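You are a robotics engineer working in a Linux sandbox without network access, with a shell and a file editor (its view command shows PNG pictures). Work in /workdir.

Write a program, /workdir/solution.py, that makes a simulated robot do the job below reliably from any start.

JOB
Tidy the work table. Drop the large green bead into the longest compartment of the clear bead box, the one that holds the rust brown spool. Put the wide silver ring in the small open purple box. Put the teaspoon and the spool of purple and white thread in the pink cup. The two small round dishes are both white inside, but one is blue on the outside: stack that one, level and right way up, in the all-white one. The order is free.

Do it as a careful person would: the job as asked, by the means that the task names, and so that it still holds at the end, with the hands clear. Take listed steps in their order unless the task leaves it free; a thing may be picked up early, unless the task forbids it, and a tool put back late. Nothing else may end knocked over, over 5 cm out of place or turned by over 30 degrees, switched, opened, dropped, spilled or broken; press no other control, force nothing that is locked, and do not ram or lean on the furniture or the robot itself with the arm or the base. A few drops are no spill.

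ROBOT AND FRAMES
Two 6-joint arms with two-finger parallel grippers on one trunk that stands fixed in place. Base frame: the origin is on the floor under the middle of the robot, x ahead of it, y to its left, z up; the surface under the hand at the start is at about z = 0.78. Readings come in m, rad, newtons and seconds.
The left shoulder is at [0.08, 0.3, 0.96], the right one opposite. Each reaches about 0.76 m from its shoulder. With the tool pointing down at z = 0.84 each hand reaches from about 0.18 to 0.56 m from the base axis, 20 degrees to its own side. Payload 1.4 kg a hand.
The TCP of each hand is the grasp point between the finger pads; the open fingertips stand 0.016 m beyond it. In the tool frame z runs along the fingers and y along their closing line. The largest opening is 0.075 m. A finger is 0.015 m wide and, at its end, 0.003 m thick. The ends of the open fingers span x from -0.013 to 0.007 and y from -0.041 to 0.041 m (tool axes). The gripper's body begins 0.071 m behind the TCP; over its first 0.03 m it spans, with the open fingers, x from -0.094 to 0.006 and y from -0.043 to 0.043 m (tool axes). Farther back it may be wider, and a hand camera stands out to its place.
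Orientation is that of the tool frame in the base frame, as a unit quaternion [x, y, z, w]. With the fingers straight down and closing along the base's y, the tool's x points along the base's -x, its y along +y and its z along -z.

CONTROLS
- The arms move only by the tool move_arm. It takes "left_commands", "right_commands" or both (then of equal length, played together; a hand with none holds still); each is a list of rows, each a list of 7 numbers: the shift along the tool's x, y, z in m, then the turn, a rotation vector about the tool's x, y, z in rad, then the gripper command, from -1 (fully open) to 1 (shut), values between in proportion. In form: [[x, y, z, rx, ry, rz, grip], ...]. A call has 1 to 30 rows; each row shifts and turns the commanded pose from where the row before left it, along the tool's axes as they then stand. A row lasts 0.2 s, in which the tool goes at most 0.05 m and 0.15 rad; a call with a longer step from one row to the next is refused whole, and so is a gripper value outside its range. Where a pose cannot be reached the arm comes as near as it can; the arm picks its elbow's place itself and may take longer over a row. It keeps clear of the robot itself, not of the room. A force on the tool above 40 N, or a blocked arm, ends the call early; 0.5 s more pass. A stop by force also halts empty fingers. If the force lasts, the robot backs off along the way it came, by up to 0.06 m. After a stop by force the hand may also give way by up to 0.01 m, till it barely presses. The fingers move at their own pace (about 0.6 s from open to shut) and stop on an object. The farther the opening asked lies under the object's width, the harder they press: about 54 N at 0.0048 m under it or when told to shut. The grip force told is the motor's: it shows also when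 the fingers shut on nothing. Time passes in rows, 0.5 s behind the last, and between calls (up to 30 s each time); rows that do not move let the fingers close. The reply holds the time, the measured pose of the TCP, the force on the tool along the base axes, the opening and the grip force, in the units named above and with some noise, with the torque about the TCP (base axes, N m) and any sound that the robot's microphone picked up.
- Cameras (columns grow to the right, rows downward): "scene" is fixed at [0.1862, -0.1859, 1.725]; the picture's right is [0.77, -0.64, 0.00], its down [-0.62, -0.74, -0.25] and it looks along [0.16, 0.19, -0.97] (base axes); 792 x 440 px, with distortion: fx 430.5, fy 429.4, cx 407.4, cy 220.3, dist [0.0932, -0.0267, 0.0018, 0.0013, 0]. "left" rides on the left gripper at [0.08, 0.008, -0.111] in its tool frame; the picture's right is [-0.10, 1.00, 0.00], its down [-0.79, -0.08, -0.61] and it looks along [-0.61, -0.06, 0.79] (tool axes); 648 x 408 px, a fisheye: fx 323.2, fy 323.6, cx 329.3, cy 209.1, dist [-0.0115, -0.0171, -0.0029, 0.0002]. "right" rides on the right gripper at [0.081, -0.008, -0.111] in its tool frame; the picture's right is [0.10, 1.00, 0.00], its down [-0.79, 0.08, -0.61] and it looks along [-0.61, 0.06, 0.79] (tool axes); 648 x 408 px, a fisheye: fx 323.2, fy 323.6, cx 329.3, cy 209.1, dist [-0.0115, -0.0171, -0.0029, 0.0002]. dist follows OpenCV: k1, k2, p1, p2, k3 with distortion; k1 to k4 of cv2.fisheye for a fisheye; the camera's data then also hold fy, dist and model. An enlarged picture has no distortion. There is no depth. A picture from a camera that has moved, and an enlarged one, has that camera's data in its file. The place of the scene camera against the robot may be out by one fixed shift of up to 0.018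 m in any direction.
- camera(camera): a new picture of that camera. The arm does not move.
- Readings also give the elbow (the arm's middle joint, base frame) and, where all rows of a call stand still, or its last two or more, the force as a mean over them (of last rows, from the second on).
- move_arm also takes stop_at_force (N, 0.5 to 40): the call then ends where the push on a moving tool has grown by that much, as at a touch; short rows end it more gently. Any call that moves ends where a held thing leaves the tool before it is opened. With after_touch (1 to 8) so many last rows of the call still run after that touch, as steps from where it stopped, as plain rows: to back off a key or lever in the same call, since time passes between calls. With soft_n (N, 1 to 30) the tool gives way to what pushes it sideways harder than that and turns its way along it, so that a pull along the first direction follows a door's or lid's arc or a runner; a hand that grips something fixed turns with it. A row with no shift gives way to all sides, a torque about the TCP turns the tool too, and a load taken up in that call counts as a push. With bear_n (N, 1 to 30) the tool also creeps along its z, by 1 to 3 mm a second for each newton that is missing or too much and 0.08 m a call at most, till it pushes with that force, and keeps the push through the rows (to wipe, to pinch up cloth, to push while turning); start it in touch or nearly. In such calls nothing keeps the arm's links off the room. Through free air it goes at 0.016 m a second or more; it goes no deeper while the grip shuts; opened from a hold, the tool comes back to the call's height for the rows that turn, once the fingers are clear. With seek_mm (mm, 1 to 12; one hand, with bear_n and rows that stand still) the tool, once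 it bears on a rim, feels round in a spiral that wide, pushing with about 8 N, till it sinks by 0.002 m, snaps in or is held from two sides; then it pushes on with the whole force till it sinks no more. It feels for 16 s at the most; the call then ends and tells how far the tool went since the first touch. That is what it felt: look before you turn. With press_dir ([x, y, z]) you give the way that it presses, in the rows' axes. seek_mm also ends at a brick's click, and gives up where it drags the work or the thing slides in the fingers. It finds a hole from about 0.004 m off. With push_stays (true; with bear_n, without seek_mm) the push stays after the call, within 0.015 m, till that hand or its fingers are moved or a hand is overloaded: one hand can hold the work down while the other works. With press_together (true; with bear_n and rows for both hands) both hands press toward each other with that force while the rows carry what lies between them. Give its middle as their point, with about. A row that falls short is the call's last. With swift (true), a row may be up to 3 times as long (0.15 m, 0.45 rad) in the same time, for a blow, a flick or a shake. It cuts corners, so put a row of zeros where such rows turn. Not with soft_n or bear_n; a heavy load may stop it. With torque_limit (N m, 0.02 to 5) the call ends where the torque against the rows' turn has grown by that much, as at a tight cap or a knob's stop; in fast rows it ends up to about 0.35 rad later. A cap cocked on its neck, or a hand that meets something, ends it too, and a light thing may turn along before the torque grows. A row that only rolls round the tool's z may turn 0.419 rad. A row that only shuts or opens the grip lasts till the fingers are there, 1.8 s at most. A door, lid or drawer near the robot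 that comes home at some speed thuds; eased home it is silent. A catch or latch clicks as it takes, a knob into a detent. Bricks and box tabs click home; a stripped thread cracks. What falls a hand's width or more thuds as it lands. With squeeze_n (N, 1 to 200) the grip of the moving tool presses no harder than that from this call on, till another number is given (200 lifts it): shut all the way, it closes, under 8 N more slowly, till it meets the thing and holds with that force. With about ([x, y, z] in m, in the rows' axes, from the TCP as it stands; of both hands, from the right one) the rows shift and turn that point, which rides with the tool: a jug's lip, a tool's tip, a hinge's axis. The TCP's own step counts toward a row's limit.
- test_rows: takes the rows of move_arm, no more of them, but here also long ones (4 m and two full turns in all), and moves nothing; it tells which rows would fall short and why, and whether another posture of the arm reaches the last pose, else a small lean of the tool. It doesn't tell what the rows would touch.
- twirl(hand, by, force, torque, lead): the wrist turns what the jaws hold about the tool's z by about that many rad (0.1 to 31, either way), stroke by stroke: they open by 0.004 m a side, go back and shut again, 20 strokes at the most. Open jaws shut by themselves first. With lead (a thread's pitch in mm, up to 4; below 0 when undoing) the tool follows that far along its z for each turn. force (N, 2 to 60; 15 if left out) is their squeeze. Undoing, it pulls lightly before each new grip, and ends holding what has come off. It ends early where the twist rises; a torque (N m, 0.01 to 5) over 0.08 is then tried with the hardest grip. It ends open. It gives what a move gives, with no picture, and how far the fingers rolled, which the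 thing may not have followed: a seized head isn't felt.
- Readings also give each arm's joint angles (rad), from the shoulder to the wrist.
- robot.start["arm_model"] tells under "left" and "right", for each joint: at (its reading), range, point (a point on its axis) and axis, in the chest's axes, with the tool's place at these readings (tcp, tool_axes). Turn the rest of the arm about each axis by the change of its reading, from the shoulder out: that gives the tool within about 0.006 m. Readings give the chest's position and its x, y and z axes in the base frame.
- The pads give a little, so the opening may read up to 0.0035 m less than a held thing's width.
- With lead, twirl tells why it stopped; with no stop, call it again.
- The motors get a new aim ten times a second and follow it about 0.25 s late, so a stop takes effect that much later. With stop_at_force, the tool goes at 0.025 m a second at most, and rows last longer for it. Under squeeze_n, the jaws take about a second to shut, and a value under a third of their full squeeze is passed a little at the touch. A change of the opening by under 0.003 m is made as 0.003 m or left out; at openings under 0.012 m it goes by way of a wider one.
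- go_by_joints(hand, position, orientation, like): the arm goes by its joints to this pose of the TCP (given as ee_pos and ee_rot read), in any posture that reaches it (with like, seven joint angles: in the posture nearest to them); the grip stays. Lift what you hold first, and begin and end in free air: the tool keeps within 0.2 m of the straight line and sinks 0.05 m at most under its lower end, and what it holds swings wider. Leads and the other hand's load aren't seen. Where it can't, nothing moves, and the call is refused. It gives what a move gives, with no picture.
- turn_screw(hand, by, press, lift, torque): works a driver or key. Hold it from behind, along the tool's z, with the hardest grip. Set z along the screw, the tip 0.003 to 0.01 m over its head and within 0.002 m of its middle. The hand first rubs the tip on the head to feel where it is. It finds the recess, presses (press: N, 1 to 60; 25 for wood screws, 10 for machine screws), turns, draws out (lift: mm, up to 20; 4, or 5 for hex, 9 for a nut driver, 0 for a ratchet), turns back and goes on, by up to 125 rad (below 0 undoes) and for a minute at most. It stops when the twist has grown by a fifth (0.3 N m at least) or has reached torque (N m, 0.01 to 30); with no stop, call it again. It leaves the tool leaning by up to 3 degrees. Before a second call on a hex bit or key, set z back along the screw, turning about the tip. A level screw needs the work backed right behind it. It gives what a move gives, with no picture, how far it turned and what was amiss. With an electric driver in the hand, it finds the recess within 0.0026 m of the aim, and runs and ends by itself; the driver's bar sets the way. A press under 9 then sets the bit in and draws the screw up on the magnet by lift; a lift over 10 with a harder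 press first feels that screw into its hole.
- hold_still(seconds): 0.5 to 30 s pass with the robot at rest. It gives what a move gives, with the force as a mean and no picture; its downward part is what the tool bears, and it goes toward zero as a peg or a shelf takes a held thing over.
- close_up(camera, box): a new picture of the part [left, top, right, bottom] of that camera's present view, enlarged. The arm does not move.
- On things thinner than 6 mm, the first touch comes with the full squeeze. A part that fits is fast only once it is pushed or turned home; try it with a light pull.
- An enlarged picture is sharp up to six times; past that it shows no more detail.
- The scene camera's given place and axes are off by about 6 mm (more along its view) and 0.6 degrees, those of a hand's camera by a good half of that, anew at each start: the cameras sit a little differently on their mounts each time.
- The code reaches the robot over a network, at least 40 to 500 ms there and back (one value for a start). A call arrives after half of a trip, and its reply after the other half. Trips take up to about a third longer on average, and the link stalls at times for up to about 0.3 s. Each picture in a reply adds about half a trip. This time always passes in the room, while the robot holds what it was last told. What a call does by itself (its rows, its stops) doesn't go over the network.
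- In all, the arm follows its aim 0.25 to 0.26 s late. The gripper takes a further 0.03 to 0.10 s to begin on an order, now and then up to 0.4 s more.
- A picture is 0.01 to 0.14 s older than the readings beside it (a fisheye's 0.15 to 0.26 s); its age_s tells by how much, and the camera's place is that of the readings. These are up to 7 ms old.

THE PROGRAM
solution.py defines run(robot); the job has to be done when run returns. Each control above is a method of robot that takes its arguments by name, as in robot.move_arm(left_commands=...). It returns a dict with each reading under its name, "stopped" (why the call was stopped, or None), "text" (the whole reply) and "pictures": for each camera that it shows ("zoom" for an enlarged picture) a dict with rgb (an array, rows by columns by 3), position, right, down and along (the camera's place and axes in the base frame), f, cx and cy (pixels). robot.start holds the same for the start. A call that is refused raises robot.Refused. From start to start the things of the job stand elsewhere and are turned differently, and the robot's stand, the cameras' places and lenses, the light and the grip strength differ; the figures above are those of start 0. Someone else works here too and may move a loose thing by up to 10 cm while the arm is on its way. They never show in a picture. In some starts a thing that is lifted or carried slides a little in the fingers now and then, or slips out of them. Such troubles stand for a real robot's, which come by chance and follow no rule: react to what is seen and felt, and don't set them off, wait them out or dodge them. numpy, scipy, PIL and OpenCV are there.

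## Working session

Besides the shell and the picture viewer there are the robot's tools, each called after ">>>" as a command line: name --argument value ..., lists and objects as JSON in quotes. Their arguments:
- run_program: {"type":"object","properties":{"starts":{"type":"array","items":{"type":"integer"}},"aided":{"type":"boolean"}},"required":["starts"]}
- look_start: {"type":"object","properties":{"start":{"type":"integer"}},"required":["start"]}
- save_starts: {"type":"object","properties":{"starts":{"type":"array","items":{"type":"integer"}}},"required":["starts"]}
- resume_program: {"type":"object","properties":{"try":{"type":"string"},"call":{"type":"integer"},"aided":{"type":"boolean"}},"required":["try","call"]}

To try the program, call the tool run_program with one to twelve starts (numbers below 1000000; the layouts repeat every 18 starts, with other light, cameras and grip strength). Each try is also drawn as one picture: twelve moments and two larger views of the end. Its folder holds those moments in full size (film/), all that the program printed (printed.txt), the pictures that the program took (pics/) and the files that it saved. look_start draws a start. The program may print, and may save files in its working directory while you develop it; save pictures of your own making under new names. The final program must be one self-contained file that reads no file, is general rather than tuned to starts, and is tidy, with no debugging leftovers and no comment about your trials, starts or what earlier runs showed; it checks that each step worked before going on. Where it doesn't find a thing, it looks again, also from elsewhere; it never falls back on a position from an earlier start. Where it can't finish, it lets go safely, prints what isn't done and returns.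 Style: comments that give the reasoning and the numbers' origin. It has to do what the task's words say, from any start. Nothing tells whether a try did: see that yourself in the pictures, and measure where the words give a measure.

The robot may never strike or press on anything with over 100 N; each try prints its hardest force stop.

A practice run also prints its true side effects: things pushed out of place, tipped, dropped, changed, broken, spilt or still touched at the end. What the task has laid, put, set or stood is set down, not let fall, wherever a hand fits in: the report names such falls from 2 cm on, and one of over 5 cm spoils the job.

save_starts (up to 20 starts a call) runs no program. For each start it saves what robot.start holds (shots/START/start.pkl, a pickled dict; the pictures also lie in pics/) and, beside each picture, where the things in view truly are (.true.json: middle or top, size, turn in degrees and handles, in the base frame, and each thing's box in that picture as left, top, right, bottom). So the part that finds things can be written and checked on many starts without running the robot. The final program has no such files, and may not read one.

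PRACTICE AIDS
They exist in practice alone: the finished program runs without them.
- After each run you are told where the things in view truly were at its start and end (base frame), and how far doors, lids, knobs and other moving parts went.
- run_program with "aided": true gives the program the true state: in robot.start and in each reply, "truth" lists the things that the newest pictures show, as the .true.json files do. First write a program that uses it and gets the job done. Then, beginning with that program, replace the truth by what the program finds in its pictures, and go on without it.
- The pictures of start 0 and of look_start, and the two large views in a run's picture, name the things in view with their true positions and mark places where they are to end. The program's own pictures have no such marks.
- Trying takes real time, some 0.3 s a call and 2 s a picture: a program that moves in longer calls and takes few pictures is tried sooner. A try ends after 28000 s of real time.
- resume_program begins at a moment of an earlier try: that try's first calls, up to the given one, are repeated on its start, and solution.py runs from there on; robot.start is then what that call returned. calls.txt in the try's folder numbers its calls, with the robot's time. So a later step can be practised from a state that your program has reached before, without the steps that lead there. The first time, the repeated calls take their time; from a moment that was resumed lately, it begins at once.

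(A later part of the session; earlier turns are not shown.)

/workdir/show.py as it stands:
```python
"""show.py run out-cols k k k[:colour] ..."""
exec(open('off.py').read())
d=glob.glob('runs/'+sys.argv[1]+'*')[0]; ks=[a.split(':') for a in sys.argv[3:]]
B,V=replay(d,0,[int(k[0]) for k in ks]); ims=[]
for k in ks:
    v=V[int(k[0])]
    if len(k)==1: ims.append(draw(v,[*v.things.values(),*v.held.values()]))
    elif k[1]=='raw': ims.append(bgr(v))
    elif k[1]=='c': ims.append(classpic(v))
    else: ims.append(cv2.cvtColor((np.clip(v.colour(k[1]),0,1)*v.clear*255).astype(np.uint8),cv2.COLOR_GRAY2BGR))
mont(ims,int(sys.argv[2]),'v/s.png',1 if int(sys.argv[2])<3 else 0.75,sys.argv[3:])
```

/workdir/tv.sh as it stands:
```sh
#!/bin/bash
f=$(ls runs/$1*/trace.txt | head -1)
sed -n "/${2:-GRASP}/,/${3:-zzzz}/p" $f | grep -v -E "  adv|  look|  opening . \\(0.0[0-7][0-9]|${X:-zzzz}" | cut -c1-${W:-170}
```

>>> run_program --starts '[2,7,12,16]' --aided true

```text
start 2: the program ran to its end; ended at 821 s after 492 calls; force stops 0; side effects: purple spool on the floor; purple spool was dropped, not set down; picture: runs/013_start2/film.png
truly, at the start (base frame, m): large green ceramic bead middle [0.487, 0.198, 0.787], turned 96.0 degrees; long cell of the bead box top [0.76, 0.1, 0.786], turned -90.0 degrees; wide silver ring middle [0.432, 0.172, 0.783], turned 0.0 degrees; flat bracelet box middle [0.435, 0.266, 0.793], turned 1.0 degrees; bead spoon middle [0.403, -0.077, 0.787], turned -110.0 degrees; weighing cup middle [0.569, 0.025, 0.818], turned 58.0 degrees; spool of purple and white waxed thread middle [0.521, -0.122, 0.799], turned 48.0 degrees; dish for finished pieces middle [0.758, -0.185, 0.814], turned -90.0 degrees; trinket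 dish middle [0.47, -0.299, 0.792], turned -92.0 degrees; bead scale tare button middle [0.654, -0.24, 0.803], slid to -0.0 (shut 0.0, open 0.002); start key of the ultrasonic cleaner middle [0.683, -0.39, 0.831], slid to -0.0 (shut 0.0, open 0.002); silver flower link middle [0.709, 0.199, 0.789], turned -114.0 degrees; silver flower link middle [0.708, 0.185, 0.787], turned -48.0 degrees; silver flower link middle [0.722, 0.206, 0.788], turned -42.0 degrees; silver flower link middle [0.719, 0.195, 0.788], turned -70.0 degrees; lid middle [0.665, -0.54, 0.874], turned -90.0 degrees
truly, at the end (base frame, m): large green ceramic bead middle [0.749, 0.008, 0.793], turned -128.0 degrees; long cell of the bead box top [0.76, 0.1, 0.786], turned -90.0 degrees; wide silver ring middle [0.436, 0.264, 0.786], turned 59.0 degrees; flat bracelet box middle [0.435, 0.266, 0.793], turned 1.0 degrees; bead spoon middle [0.403, -0.077, 0.787], turned -110.0 degrees; weighing cup middle [0.569, 0.025, 0.818], turned 58.0 degrees; spool of purple and white waxed thread middle [0.242, -0.339, 0.019], turned -98.0 degrees; dish for finished pieces middle [0.474, -0.299, 0.803], turned -94.0 degrees; trinket dish middle [0.47, -0.299, 0.792], turned -92.0 degrees; lid middle [0.665, -0.54, 0.874], turned -90.0 degrees; lid middle [0.665, -0.635, 0.874], turned -90.0 degrees
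truly, parts that move: bead scale tare button slides from 0 (shut) to 2 (open) mm: -0 at the start, -0 to -0 on the way, -0 at the end; start key of the ultrasonic cleaner slides from 0 (shut) to 2 (open) mm: -0 at the start, -0 to -0 on the way, -0 at the end; lid of the ultrasonic cleaner turns from 0 (shut) to 102 (open) degrees: -0 at the start, -0 to -0 on the way, -0 at the end; start key of the UV lamp slides from 0 (shut) to 2 (open) mm: -0 at the start, -0 to -0 on the way, -0 at the end; tray of the UV lamp slides from 0 (shut) to 92 (open) mm: 0 at the start, 0 to 0 on the way, 0 at the end
Setback with the bead: it is not seen to rest in the bead box.
Setback with the spool: the spool cannot be put down as it is held.
Setback with the bead: no hand can take the bead where it lies.
Setback with the spool: the spool is nowhere to be seen.
Not done: the bead in the bead box; it is nowhere to be seen.
The ring is in the purple box.
The blue dish is in the white dish.
Not done: the spool in the cup; it is nowhere to be seen.
Not done: the spoon in the cup; it has to go in after the spool.
calls 492 cpu 170

start 7: the program ran to its end; ended at 759 s after 422 calls; force stops 0; side effects: none; picture: runs/013_start7/film.png
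truly, at the start (base frame, m): large green ceramic bead middle [0.592, 0.144, 0.787], turned 160.0 degrees; long cell of the bead box top [0.76, 0.2, 0.786], turned -90.0 degrees; wide silver ring middle [0.515, 0.29, 0.783], turned 28.0 degrees; flat bracelet box middle [0.5, 0.206, 0.793], turned 108.0 degrees; bead spoon middle [0.364, 0.226, 0.787], turned 94.0 degrees; weighing cup middle [0.423, 0.039, 0.818], turned 104.0 degrees; spool of purple and white waxed thread middle [0.537, -0.048, 0.799], turned -37.0 degrees; dish for finished pieces middle [0.758, -0.085, 0.814], turned -90.0 degrees; trinket dish middle [0.497, -0.232, 0.792], turned 66.0 degrees; start key of the ultrasonic cleaner middle [0.683, -0.29, 0.831], slid to -0.0 (shut 0.0, open 0.002); lid middle [0.665, -0.44, 0.874], turned -90.0 degrees; jar of wooden beads middle [0.665, -0.44, 0.829], turned -90.0 degrees; bead scale tare button middle [0.654, -0.14, 0.803], slid to -0.0 (shut 0.0, open 0.002); silver flower link middle [0.709, 0.299, 0.789], turned -114.0 degrees; silver flower link middle [0.708, 0.285, 0.787], turned -48.0 degrees; silver flower link middle [0.711, 0.307, 0.787], turned -10.0 degrees
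truly, at the end (base frame, m): large green ceramic bead middle [0.757, 0.14, 0.795], turned -169.0 degrees; long cell of the bead box top [0.76, 0.2, 0.786], turned -90.0 degrees; wide silver ring middle [0.499, 0.203, 0.786], turned -162.0 degrees; flat bracelet box middle [0.5, 0.206, 0.793], turned 108.0 degrees; bead spoon middle [0.416, 0.01, 0.853], turned 74.0 degrees; weighing cup middle [0.423, 0.039, 0.818], turned 103.0 degrees; spool of purple and white waxed thread middle [0.424, 0.041, 0.829], turned 93.0 degrees; dish for finished pieces middle [0.497, -0.237, 0.803], turned -178.0 degrees; trinket dish middle [0.497, -0.232, 0.792], turned 66.0 degrees; brass bangle middle [0.48, 0.8, 0.784], turned -90.0 degrees; lid middle [0.665, -0.535, 0.874], turned -90.0 degrees; lid middle [0.665, -0.44, 0.874], turned -90.0 degrees; jar of turquoise glass beads middle [0.665, -0.535, 0.829], turned -90.0 degrees; jar of wooden beads middle [0.665, -0.44, 0.829], turned -90.0 degrees
truly, parts that move: start key of the ultrasonic cleaner slides from 0 (shut) to 2 (open) mm: -0 at the start, -0 to -0 on the way, -0 at the end; bead scale tare button slides from 0 (shut) to 2 (open) mm: -0 at the start, -0 to -0 on the way, -0 at the end; lid of the ultrasonic cleaner turns from 0 (shut) to 102 (open) degrees: -0 at the start, -0 to -0 on the way, -0 at the end
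Setback with the blue dish: something is in the way to the blue dish.
Setback with the spool: the spool cannot be put down as it is held.
Setback with the blue dish: the right arm was stopped: stopped in row 5 (right hand): the held thing left the tool; the commanded pose is now the measured one.
Setback with the blue dish: something is in the way to the blue dish.
The bead is in the bead box.
The ring is in the purple box.
The blue dish is in the white dish.
The spool is in the cup.
The spoon is in the cup.
calls 422 cpu 140

start 12: the program ran to its end; ended at 544 s after 313 calls; force stops 0; side effects: none; picture: runs/013_start12/film.png
truly, at the start (base frame, m): large green ceramic bead middle [0.451, 0.171, 0.787], turned -69.0 degrees; long cell of the bead box top [0.61, 0.1, 0.786], turned -90.0 degrees; wide silver ring middle [0.323, 0.247, 0.783], turned -140.0 degrees; flat bracelet box middle [0.355, 0.168, 0.793], turned 62.0 degrees; bead spoon middle [0.372, 0.057, 0.787], turned -171.0 degrees; weighing cup middle [0.407, -0.092, 0.818], turned -142.0 degrees; spool of purple and white waxed thread middle [0.279, -0.033, 0.799], turned 144.0 degrees; dish for finished pieces middle [0.608, -0.185, 0.814], turned -90.0 degrees; trinket dish middle [0.369, -0.382, 0.792], turned 109.0 degrees; bead scale tare button middle [0.504, -0.24, 0.803], slid to -0.0 (shut 0.0, open 0.002); start key of the ultrasonic cleaner middle [0.533, -0.39, 0.831], slid to -0.0 (shut 0.0, open 0.002); pink thread end middle [0.501, 0.163, 0.784]; silver flower link middle [0.561, 0.207, 0.787], turned -10.0 degrees; silver flower link middle [0.559, 0.199, 0.789], turned -114.0 degrees; silver flower link middle [0.572, 0.206, 0.788], turned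 -42.0 degrees; silver flower link middle [0.558, 0.185, 0.787], turned -48.0 degrees
truly, at the end (base frame, m): large green ceramic bead middle [0.616, 0.035, 0.793], turned 43.0 degrees; long cell of the bead box top [0.61, 0.1, 0.786], turned -90.0 degrees; wide silver ring middle [0.357, 0.168, 0.786], turned -78.0 degrees; flat bracelet box middle [0.355, 0.168, 0.793], turned 62.0 degrees; bead spoon middle [0.437, -0.087, 0.853], turned -178.0 degrees; weighing cup middle [0.407, -0.092, 0.818], turned -142.0 degrees; spool of purple and white waxed thread middle [0.405, -0.093, 0.829], turned 131.0 degrees; dish for finished pieces middle [0.366, -0.381, 0.803], turned -47.0 degrees; trinket dish middle [0.371, -0.38, 0.792], turned 104.0 degrees; lid middle [0.515, -0.635, 0.874], turned -90.0 degrees; jar of wooden beads middle [0.515, -0.54, 0.829], turned -90.0 degrees; jar of turquoise glass beads middle [0.515, -0.635, 0.829], turned -90.0 degrees; start key of the ultrasonic cleaner middle [0.533, -0.39, 0.831], slid to -0.0 (shut 0.0, open 0.002); tray of the UV lamp middle [0.565, 0.565, 0.802], slid to 0.0 (shut 0.0, open 0.092); UV resin lamp middle [0.595, 0.565, 0.824], turned -90.0 degrees; lid of the ultrasonic cleaner middle [0.629, -0.39, 0.89], turned to -0.0 degrees (shut 0.0, open 102.0)
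truly, parts that move: bead scale tare button slides from 0 (shut) to 2 (open) mm: -0 at the start, -0 to -0 on the way, -0 at the end; start key of the ultrasonic cleaner slides from 0 (shut) to 2 (open) mm: -0 at the start, -0 to -0 on the way, -0 at the end; lid of the ultrasonic cleaner turns from 0 (shut) to 102 (open) degrees: -0 at the start, -0 to -0 on the way, -0 at the end; start key of the UV lamp slides from 0 (shut) to 2 (open) mm: -0 at the start, -0 to -0 on the way, -0 at the end; tray of the UV lamp slides from 0 (shut) to 92 (open) mm: 0 at the start, 0 to 0 on the way, 0 at the end
Setback with the bead: the bead is not where it was.
Setback with the spool: the spool cannot be put down as it is held.
The bead is in the bead box.
The ring is in the purple box.
The blue dish is in the white dish.
The spool is in the cup.
The spoon is in the cup.
calls 313 cpu 139

start 16: the program ran to its end; ended at 663 s after 400 calls; force stops 0; side effects: none; picture: runs/013_start16/film.png
truly, at the start (base frame, m): large green ceramic bead middle [0.383, -0.016, 0.787], turned -50.0 degrees; long cell of the bead box top [0.61, 0.05, 0.786], turned -90.0 degrees; wide silver ring middle [0.324, 0.167, 0.783], turned -6.0 degrees; flat bracelet box middle [0.244, 0.176, 0.793], turned -98.0 degrees; bead spoon middle [0.228, 0.013, 0.787], turned 84.0 degrees; weighing cup middle [0.371, -0.103, 0.818], turned 13.0 degrees; spool of purple and white waxed thread middle [0.259, -0.117, 0.799], turned 135.0 degrees; dish for finished pieces middle [0.608, -0.235, 0.814], turned -90.0 degrees; trinket dish middle [0.26, -0.262, 0.792], turned 37.0 degrees; bead scale tare button middle [0.504, -0.29, 0.803], slid to -0.0 (shut 0.0, open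 0.002); bead scale middle [0.59, -0.235, 0.793], turned -90.0 degrees; start key of the UV lamp middle [0.565, 0.475, 0.869], slid to -0.0 (shut 0.0, open 0.002); silver flower link middle [0.559, 0.149, 0.789], turned -114.0 degrees; silver flower link middle [0.572, 0.156, 0.788], turned -42.0 degrees; silver flower link middle [0.569, 0.145, 0.788], turned -70.0 degrees; silver flower link middle [0.558, 0.135, 0.787], turned -48.0 degrees
truly, at the end (base frame, m): large green ceramic bead middle [0.6, 0.009, 0.795], turned 169.0 degrees; long cell of the bead box top [0.61, 0.05, 0.786], turned -90.0 degrees; wide silver ring middle [0.244, 0.174, 0.786], turned -51.0 degrees; flat bracelet box middle [0.244, 0.176, 0.793], turned -98.0 degrees; bead spoon middle [0.401, -0.117, 0.852], turned 143.0 degrees; weighing cup middle [0.371, -0.103, 0.818], turned 13.0 degrees; spool of purple and white waxed thread middle [0.367, -0.102, 0.829], turned 147.0 degrees; dish for finished pieces middle [0.258, -0.259, 0.803], turned 28.0 degrees; trinket dish middle [0.26, -0.262, 0.792], turned 36.0 degrees; lid middle [0.515, -0.59, 0.874], turned -90.0 degrees; jar of wooden beads middle [0.515, -0.59, 0.829], turned -90.0 degrees; start key of the ultrasonic cleaner middle [0.533, -0.44, 0.831], slid to -0.0 (shut 0.0, open 0.002); lid middle [0.515, -0.685, 0.874], turned -90.0 degrees; start key of the UV lamp middle [0.565, 0.475, 0.869], slid to -0.0 (shut 0.0, open 0.002); mould of pink resin gel middle [0.505, 0.65, 0.788], turned -90.0 degrees; jar of turquoise glass beads middle [0.515, -0.685, 0.829], turned -90.0 degrees
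truly, parts that move: bead scale tare button slides from 0 (shut) to 2 (open) mm: -0 at the start, -0 to -0 on the way, -0 at the end; start key of the UV lamp slides from 0 (shut) to 2 (open) mm: -0 at the start, -0 to -0 on the way, -0 at the end; lid of the ultrasonic cleaner turns from 0 (shut) to 102 (open) degrees: -0 at the start, -0 to -0 on the way, -0 at the end; start key of the ultrasonic cleaner slides from 0 (shut) to 2 (open) mm: -0 at the start, -0 to -0 on the way, -0 at the end; tray of the UV lamp slides from 0 (shut) to 92 (open) mm: 0 at the start, 0 to 0 on the way, 0 at the end
Setback with the blue dish: something is in the way to the blue dish.
Setback with the spoon: the right arm was stopped: stopped in row 8 (right hand): the held thing left the tool; the commanded pose is now the measured one.
Setback with the spoon: it is not seen to rest in the cup.
Setback with the spoon: no hand can take the spoon where it lies.
The bead is in the bead box.
The ring is in the purple box.
The blue dish is in the white dish.
The spool is in the cup.
The spoon is in the cup.
calls 400 cpu 136
```

```bash
cd /workdir; X="PLACE|prospect" ./tv.sh 013_start2 | cut -c1-150 | head -70
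```

```text
 48 p22  81.6 GRASP bead -17 left [0.49  0.199 0.797] h0 t0 camz+111 cpu0
 52 p23 117.5 follow_up True bead [0.49  0.197 0.787] c0.98 s1.00 err(2.9 -0.8 0.0)
 54 p24 120.7 follow_up True bead [0.49  0.197 0.787] c0.98 s1.00 err(2.9 -0.9 0.0)
 58 p24 127.7   opening l (0.0, 25) 0.0172 23.1 [0.49   0.1998 0.7972]
 62 p25 136.9 follow_up True bead box [0.763 0.101 0.784] c0.71 s1.00 err(3.3 0.9 -2.0) -0
 70 p27 149.1 RELEASE bead [0.763 0.059 0.839] c0.00 s0.00 err(1.8 -2.0 -1.2) low0.830 tilt 63
 78 p29 160.2 follow_up True bead box [0.763 0.101 0.784] c0.71 s1.00 err(3.3 0.9 -2.0) -0
 81 p30 167.4 follow_up True bead box [0.763 0.101 0.784] c0.71 s1.00 err(3.3 0.9 -2.0) -0
 81 p30 167.4 DONE bead False bead [0.763 0.059 0.841] c0.00 s0.00 err(14.3 50.9 47.7)
 83 p30 173.5 find_again bead
124 p43 230.8 found False bead [0.763 0.059 0.841] c0.00 s0.00 err(14.3 50.9 47.7)
124 p43 230.8 find_again bead box
135 p46 250.7 found True bead box [0.762 0.103 0.784] c0.78 s0.92 err(2.1 3.3 -2.0) 0
141 p48 258.4 follow_up True bead box [0.762 0.103 0.784] c0.78 s0.92 err(2.1 3.3 -2.0) 0
144 p49 265.9 follow_up True bead box [0.762 0.103 0.784] c0.78 s0.92 err(2.1 3.3 -2.0) 0
144 p49 265.9 DONE bead False bead [0.763 0.059 0.841] c0.00 s0.00 err(14.3 50.9 47.7)
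146 p49 272.2 GRASP ring -2 left [0.435 0.172 0.796] h0 t0 camz+111 cpu2
150 p50 280.8 follow_up True ring [0.434 0.171 0.784] c0.70 s1.00 err(2.5 -1.0 1.5)
153 p51 285.2 follow_up True ring [0.434 0.171 0.784] c0.79 s1.00 err(2.4 -1.4 1.5)
157 p51 292.5   opening l (0.0, 25) 0.0278 22.8 [0.4339 0.1701 0.7968]
161 p52 298.7 follow_up True purple box [0.438 0.266 0.793] c0.84 s1.00 err(3.1 0.1 0.0) 0
168 p54 308.2 RELEASE ring [0.438 0.266 0.796] c0.00 s0.00 err(2.6 0.8 0.5) low0.788 tilt 24
176 p56 317.6 follow_up True purple box [0.438 0.265 0.793] c0.77 s1.00 err(3.0 -0.9 0.0) -0
176 p56 317.6 DONE ring True ring [0.439 0.263 0.788] c0.58 s1.00 err(2.9 -0.6 1.5)
178 p56 322.9 GRASP blue dish 9 right [ 0.705 -0.173  0.828] h-7 t48 camz+74 cpu0
182 p57 328.2 follow_up True blue dish [ 0.76  -0.184  0.827] c0.83 s1.00 err(2.3 0.6 12.9)
186 p58 333.6 follow_up True blue dish [ 0.76  -0.184  0.827] c0.79 s0.93 err(2.1 1.1 12.9)
193 p58 343.4   opening r (0.0, 45) 0.0098 44.7 [ 0.7048 -0.1737  0.829 ]
197 p59 348.9 HOLD moved 4.5 turn 3.4 blue dish [ 0.489 -0.301  0.891] c0.72 s0.00 err(2.9 0.7 14.5) tilt 3 3
197 p59 348.9 follow_up True white dish [ 0.474 -0.3    0.792] c0.94 s1.00 err(4.2 -0.8 0.0)
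203 p60 357.0 HOLD moved 3.6 turn 0.6 blue dish [ 0.477 -0.304  0.844] c0.78 s0.00 err(4.5 -1.7 12.7) tilt 1 1
210 p61 365.7 RELEASE blue dish [ 0.475 -0.3    0.819] c0.00 s0.00 err(4.1 -2.8 11.9) low0.795 tilt 1
218 p63 376.6 DONE blue dish True blue dish [ 0.479 -0.3    0.814] c0.88 s0.00 err(5.1 -1.2 11.4)
220 p63 380.8 GRASP spool -inf right [ 0.505 -0.146  0.806] h48 t27 camz+63 cpu1
224 p64 386.2 follow_up True spool [ 0.525 -0.123  0.799] c0.87 s1.00 err(3.7 -1.2 0.0) 0
228 p65 391.8 follow_up True spool [ 0.524 -0.124  0.799] c0.84 s1.00 err(3.5 -1.9 0.0) 0
232 p65 399.0   opening r (0.0, 25) 0.0378 21.1 [ 0.5046 -0.1457  0.8038]
233 p65 401.4 SETBACK in put the spool cannot be put down as it is held
246 p67 439.0 RELEASE spool [ 0.342 -0.333  0.797] c0.00 s0.00 err(4.5 -0.9 2.1) 1 low0.778 tilt 5
250 p67 445.5 find_again spool
293 p80 505.9 found False spool [ 0.342 -0.333  0.794] c0.00 s0.00 err(100.1 5.8 775.3) -3
293 p80 505.9 find_again cup
301 p82 521.4 found True cup [0.573 0.025 0.818] c0.90 s1.00 err(3.7 -0.4 -0.5)
307 p84 528.4 follow_up True cup [0.573 0.025 0.818] c0.92 s1.00 err(3.9 0.1 -0.5)
310 p85 533.5 follow_up True cup [0.573 0.025 0.818] c0.93 s1.00 err(3.6 -0.1 -0.5)
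310 p85 533.5 DONE spool False spool [ 0.342 -0.333  0.794] c0.00 s0.00 err(100.1 5.8 775.3) -3
314 p85 544.0 GRASP bead -inf None None cpu0
314 p85 544.0 SETBACK in take no hand can take the bead where it lies
314 p85 544.0 find_again bead
355 p98 601.5 found False bead [0.763 0.059 0.841] c0.00 s0.00 err(14.3 50.9 47.7)
355 p98 601.5 find_again bead box
366 p101 621.8 found True bead box [0.762 0.101 0.784] c0.77 s0.93 err(2.1 0.6 -2.0) 1
372 p103 629.5 follow_up True bead box [0.762 0.101 0.784] c0.77 s0.93 err(2.1 0.6 -2.0) 1
375 p104 636.7 follow_up True bead box [0.762 0.101 0.784] c0.77 s0.93 err(2.1 0.6 -2.0) 1
375 p104 636.7 DONE bead False bead [0.763 0.059 0.841] c0.00 s0.00 err(14.3 50.9 47.7)
377 p104 642.8 GRASP spool 7 right [ 0.348 -0.304  0.802] h-101 t26 camz+135 cpu3
381 p105 650.9 follow_up False spool [ 0.342 -0.333  0.794] c-0.06 s1.00 err(100.1 5.8 775.3) -3
381 p105 650.9 find_again spool
426 p118 716.9 found False spool [ 0.342 -0.333  0.794] c-0.06 s1.00 err(100.1 5.8 775.3) -3
426 p118 716.9 SETBACK in take the spool is nowhere to be seen
428 p118 722.8 find_again spool
471 p131 782.8 found False spool [ 0.342 -0.333  0.794] c-0.06 s1.00 err(100.1 5.8 775.3) -3
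471 p131 782.8 find_again cup
479 p133 797.8 found True cup [0.573 0.025 0.818] c0.90 s1.00 err(3.8 -0.5 -0.5)
485 p135 804.8 follow_up True cup [0.573 0.025 0.818] c0.91 s1.00 err(3.8 -0.0 -0.5)
488 p136 810.0 follow_up True cup [0.573 0.025 0.818] c0.92 s1.00 err(3.8 -0.0 -0.5)
488 p136 810.0 DONE spool False spool [ 0.342 -0.333  0.794] c-0.06 s1.00 err(100.1 5.8 775.3) -3
```

```bash
cd /workdir; sed -n '/233 p65/,/find_again spool/p' runs/013_start2/trace.txt | grep -v prospect | cut -c1-150; grep PLACE runs/013_start2/trace.txt | sed -n 1,3p | cut -c1-200; python3 show.py 013_start2 3 66 67 68:raw 28 29 30 2>&1 | tail -3
```

```text
233 p65 401.4 SETBACK in put the spool cannot be put down as it is held
237 p66 426.9   look r (1.6 1.4 0.1)
239 p66 431.7   adv r (0.6 0.3 0.7) lead (10.1 2.3 2.1) z0.8398 F [ 2. -0. -2.]
241 p66 434.4   adv r (0.4 -0.3 -0.5) lead (8.6 2.1 -0.1) z0.8260 F [ 1. -0. -1.]
242 p66 435.6   adv r (-0.5 0.2 0.4) lead (10.0 2.3 -3.7) z0.8101 F [-0.  0.  0.]
245 p66 439.0   adv r (-0.4 -0.4 -1.9) lead (10.8 2.3 -6.2) z0.8024 F [-3.  0.  4.]
246 p67 439.0 RELEASE spool [ 0.342 -0.333  0.797] c0.00 s0.00 err(4.5 -0.9 2.1) 1 low0.778 tilt 5
247 p67 440.2   opening r (0.0468,) 0.0468 0.1 [ 0.3479 -0.3044  0.7995]
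250 p67 445.5 find_again spool
 59 p24 130.2 PLACE bead -23 [0.754 0.058 0.843] h0 t61 camz+40 low0.830 held (-2.6 -0.0 10.2) [-0.  1.  0.] [ 0.  0. -1.] c0.00 open 0.0172 (3.1 -0.1 0.1)
 62 p25 136.9 PLACE bead -25 [0.754 0.058 0.843] h0 t61 camz+40 low0.830 held (-2.6 -0.0 10.2) [-0.  1.  0.] [ 0.  0. -1.] c0.00 open 0.0172 (2.6 0.5 0.5)
 66 p26 143.2 PLACE bead -24 [0.754 0.058 0.843] h0 t61 camz+40 low0.830 held (-2.6 -0.0 10.2) [-0.  1.  0.] [ 0.  0. -1.] c0.00 open 0.0172 (2.2 -0.3 0.2)
```

View /workdir/v/s.png

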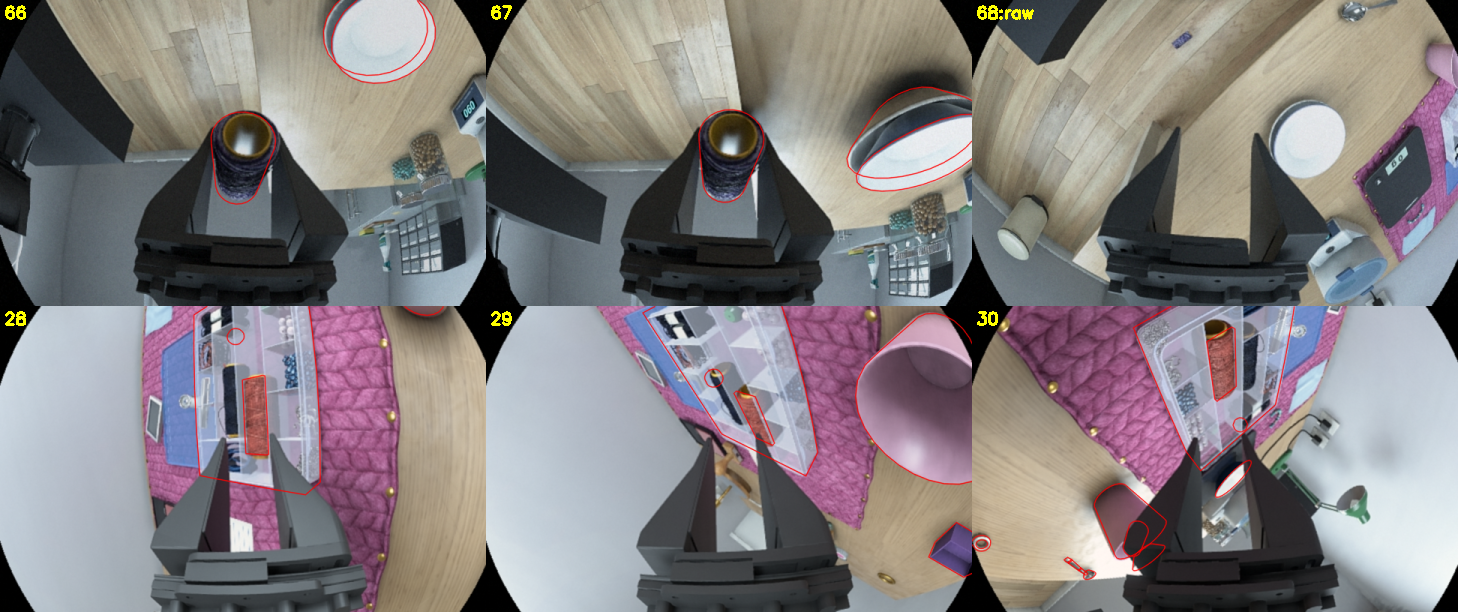

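```bash
cd /workdir; X="PLACE|prospect|follow_up True" ./tv.sh 013_start7 "GRASP blue" | cut -c1-140; echo; X="PLACE|prospect|follow_up True" ./tv.sh 013_start16 "GRASP blue"| cut -c1-140
```

```text
121 p36 235.4 GRASP blue dish 9 right [ 0.703 -0.103  0.827] h15 t48 camz+74 cpu0
134 p38 256.8 BLOCKED r (-5.0 -0.4 -7.8) lead (-10.0 -3.9 -5.3) z0.8353 F [-7. -3.  3.]
134 p38 256.8 SETBACK in take something is in the way to the blue dish
140 p38 269.3 find_again blue dish
184 p51 337.2 found False blue dish [ 0.757 -0.085  0.826] c0.92 s0.95 err(-6.9 -1.5 12.3)
184 p51 337.2 find_again white dish
192 p53 351.6 found True white dish [ 0.495 -0.232  0.792] c0.93 s1.00 err(-1.7 -0.5 0.0)
201 p56 364.5 DONE blue dish False blue dish [ 0.757 -0.085  0.826] c0.92 s0.95 err(-6.9 -1.5 12.3)
203 p56 369.4 GRASP spool -inf right [ 0.511 -0.032  0.806] h-1 t17 camz+87 cpu1
217 p58 391.9   opening r (0.0, 25) 0.0379 24.0 [ 0.5105 -0.0322  0.8022]
218 p58 394.4 SETBACK in put the spool cannot be put down as it is held
227 p60 432.0 RELEASE spool [ 0.375 -0.089  0.807] c0.00 s0.00 err(-1.6 -1.1 -0.3) -1 low0.788 tilt 1
231 p60 440.2 find_again spool
237 p62 448.1 found True spool [ 0.374 -0.087  0.799] c0.78 s1.00 err(-2.9 0.5 0.0) -1
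239 p62 453.1 GRASP spool 7 right [ 0.349 -0.069  0.806] h-36 t34 camz+137 cpu6
251 p64 479.1   opening r (0.0, 25) 0.0377 24.6 [ 0.3497 -0.0692  0.8054]
258 p66 493.6 HOLD moved 2.8 turn 0.8 spool [0.414 0.051 0.926] c0.73 s0.97 err(-3.2 0.5 -0.5) -35 tilt 90 89
263 p68 499.4 HOLD moved 1.7 turn 0.8 spool [0.423 0.039 0.906] c0.73 s0.97 err(-1.8 0.9 -2.2) 48 tilt 91 89
268 p69 509.1 RELEASE spool [0.421 0.04  0.832] c0.00 s0.00 err(-2.8 0.6 -1.7) -66 low0.787 tilt 89
276 p71 520.4 DONE spool True spool [0.422 0.04  0.827] c0.00 s0.00 err(-1.1 1.0 -1.5) 61
280 p71 529.9 GRASP spoon 1 left [0.363 0.21  0.796] h94 t8 camz+121 cpu1
293 p73 551.3   opening l (0.0, 25) 0.0064 41.1 [0.3633 0.2094 0.7987]
309 p79 573.4 HOLD moved 5.9 turn 4.2 spoon [ 0.419 -0.004  0.963] c0.70 s0.97 err(0.2 -0.7 0.8) 2 tilt 89 89
316 p81 582.5 HOLD moved 4.5 turn 0.7 spoon [0.42  0.001 0.93 ] c0.78 s0.89 err(1.8 -0.0 -3.0) -9 tilt 89 89
321 p82 591.7 RELEASE spoon [0.42  0.017 0.866] c0.00 s0.00 err(1.5 0.9 -5.2) -24 low0.796 tilt 90
326 p83 600.7 DONE spoon True spoon [0.406 0.033 0.85 ] c0.00 s0.00 err(-10.2 23.4 -2.7) -40
328 p83 606.0 GRASP blue dish 9 right [ 0.703 -0.102  0.827] h22 t48 camz+74 cpu0
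344 p85 629.1   opening r (0.0, 45) 0.0104 42.6 [ 0.7117 -0.1007  0.8266]
347 p85 633.9 SETBACK in travel the right arm was stopped: stopped in row 5 (right hand): the held thing left the tool; the commanded pose i
351 p85 640.8 find_again blue dish
357 p87 650.2 found True blue dish [ 0.703 -0.118  0.826] c0.84 s1.00 err(-1.2 0.4 12.3)
359 p87 656.3 GRASP blue dish 9 right [ 0.649 -0.136  0.827] h22 t48 camz+74 cpu0
371 p89 674.4 BLOCKED r (-5.2 -0.1 -7.9) lead (1.8 3.1 -3.0) z0.8354 F [-6. -2.  1.]
371 p89 674.4 SETBACK in take something is in the way to the blue dish
377 p89 685.5 find_again blue dish
383 p91 695.0 found True blue dish [ 0.711 -0.113  0.826] c0.82 s1.00 err(-1.7 0.8 12.3)
385 p91 701.6 GRASP blue dish 9 right [ 0.661 -0.139  0.827] h22 t48 camz+74 cpu0
398 p93 721.7   opening r (0.0, 45) 0.0105 42.4 [ 0.6621 -0.139   0.8288]
402 p94 728.4 HOLD moved 7.8 turn 5.9 blue dish [ 0.498 -0.227  0.872] c0.72 s0.00 err(0.0 -0.5 12.8) tilt 5 5
407 p95 735.6 HOLD moved 1.7 turn 0.2 blue dish [ 0.495 -0.234  0.842] c0.81 s0.00 err(0.1 -0.8 12.6) tilt 1 1
412 p96 742.8 RELEASE blue dish [ 0.495 -0.232  0.82 ] c0.00 s0.00 err(-0.8 -0.4 11.6) low0.795 tilt 1
420 p98 753.8 DONE blue dish True blue dish [ 0.496 -0.238  0.815] c0.90 s0.00 err(-0.8 -0.6 11.9)

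134 p38 247.4 GRASP blue dish 8 right [ 0.55  -0.239  0.828] h7 t48 camz+74 cpu0
146 p40 263.6 BLOCKED r (-5.4 0.6 -8.0) lead (-4.3 -3.9 3.1) z0.8364 F [-4.  0.  3.]
146 p40 263.6 SETBACK in take something is in the way to the blue dish
152 p40 273.1 find_again blue dish
158 p42 282.1 found True blue dish [ 0.616 -0.235  0.827] c0.73 s1.00 err(-1.4 0.0 13.2)
160 p42 287.6 GRASP blue dish 8 right [ 0.56  -0.224  0.828] h-7 t48 camz+74 cpu0
174 p44 306.2   opening r (0.0, 45) 0.0101 39.7 [ 0.5595 -0.2218  0.8297]
178 p45 314.4 HOLD moved 5.6 turn 1.4 blue dish [ 0.264 -0.262  0.87 ] c0.77 s0.00 err(-1.6 2.0 13.0) tilt 5 5
183 p46 320.7 HOLD moved 0.7 turn 0.1 blue dish [ 0.26  -0.261  0.844] c0.78 s0.00 err(-0.1 1.4 13.4) tilt 0 0
189 p47 328.1 RELEASE blue dish [ 0.259 -0.262  0.819] c0.00 s0.00 err(-0.0 1.4 12.2) low0.795 tilt 0
197 p49 338.9 DONE blue dish True blue dish [ 0.257 -0.258  0.815] c0.79 s0.00 err(-1.0 1.0 12.0)
199 p49 343.9 GRASP spool -11 right [ 0.282 -0.143  0.806] h109 t22 camz+76 cpu3
212 p51 367.3   opening r (0.0, 25) 0.0378 25.7 [ 0.2821 -0.1426  0.8037]
220 p53 385.3 HOLD moved 8.4 turn 0.3 spool [ 0.368 -0.092  0.927] c0.79 s0.97 err(-0.8 1.9 -4.8) -5 tilt 90 93
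225 p55 390.7 HOLD moved 1.0 turn 0.4 spool [ 0.369 -0.103  0.909] c0.82 s0.98 err(-0.6 1.8 -5.8) 54 tilt 90 93
225 p55 390.7 NOTICED spoon [0.228 0.013 0.787] c0.70 s1.00 err(-0.2 0.4 0.2) 2
233 p56 402.7 RELEASE spool [ 0.37  -0.104  0.849] c0.00 s0.00 err(-0.2 0.8 -5.9) 81 low0.804 tilt 93
241 p58 411.3 DONE spool True spool [ 0.368 -0.102  0.826] c0.00 s0.00 err(-0.8 0.2 -2.7) 34
245 p58 419.7 GRASP spoon -0 right [ 0.226 -0.019  0.796] h86 t34 camz+47 cpu3
257 p60 440.6   opening r (0.0, 25) 0.0063 36.0 [ 0.2246 -0.0136  0.7969]
258 p60 442.8 SETBACK in take the right arm was stopped: stopped in row 8 (right hand): the held thing left the tool; the commanded pose is 
264 p60 455.0 find_again spoon
270 p62 462.4 found True spoon [0.223 0.    0.787] c0.56 s1.00 err(-0.5 1.1 0.2) 2
272 p62 467.6 GRASP spoon -2 right [ 0.223 -0.04   0.796] h105 t28 camz+62 cpu3
284 p64 488.3   opening r (0.0, 25) 0.0066 29.1 [ 0.2268 -0.0334  0.7979]
300 p70 510.8 HOLD moved 10.4 turn 7.4 spoon [ 0.41  -0.124  0.962] c0.86 s0.67 err(-1.4 1.2 0.7) -130 tilt 93 89
304 p72 516.2 HOLD moved 4.2 turn 1.8 spoon [ 0.399 -0.12   0.934] c0.79 s0.73 err(-0.6 1.1 0.9) -33 tilt 93 92
312 p73 528.0 RELEASE spoon [ 0.389 -0.109  0.868] c0.00 s0.00 err(-0.1 1.1 1.6) -16 low0.797 tilt 94
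314 p73 531.7 NO WAY right [ 0.248 -0.511  0.978] h104 t2 camz+114
319 p74 542.4 follow_up False cup [ 0.371 -0.101  0.818] c0.83 s0.82 err(-0.4 1.6 -0.5)
328 p77 556.5 DONE spoon False spoon [ 0.389 -0.108  0.868] c0.00 s0.00 err(-12.5 8.7 15.6) -167
330 p77 561.9 find_again spoon
336 p79 568.4 found True spoon [ 0.486 -0.196  0.791] c0.56 s0.58 err(85.2 -79.0 -60.7) 140
338 p79 573.1 GRASP spoon -inf None None cpu0
338 p79 573.1 SETBACK in take no hand can take the spoon where it lies
338 p79 573.1 find_again spoon
381 p92 631.9 found False spoon [ 0.486 -0.196  0.791] c0.56 s0.58 err(85.2 -79.0 -60.7) 140
381 p92 631.9 find_again cup
389 p94 644.3 found True cup [ 0.37  -0.102  0.818] c0.77 s0.87 err(-0.9 0.6 -0.5)
398 p97 657.7 DONE spoon True spoon [ 0.396 -0.112  0.868] c0.00 s0.00 err(-5.2 5.1 16.5) 46
```

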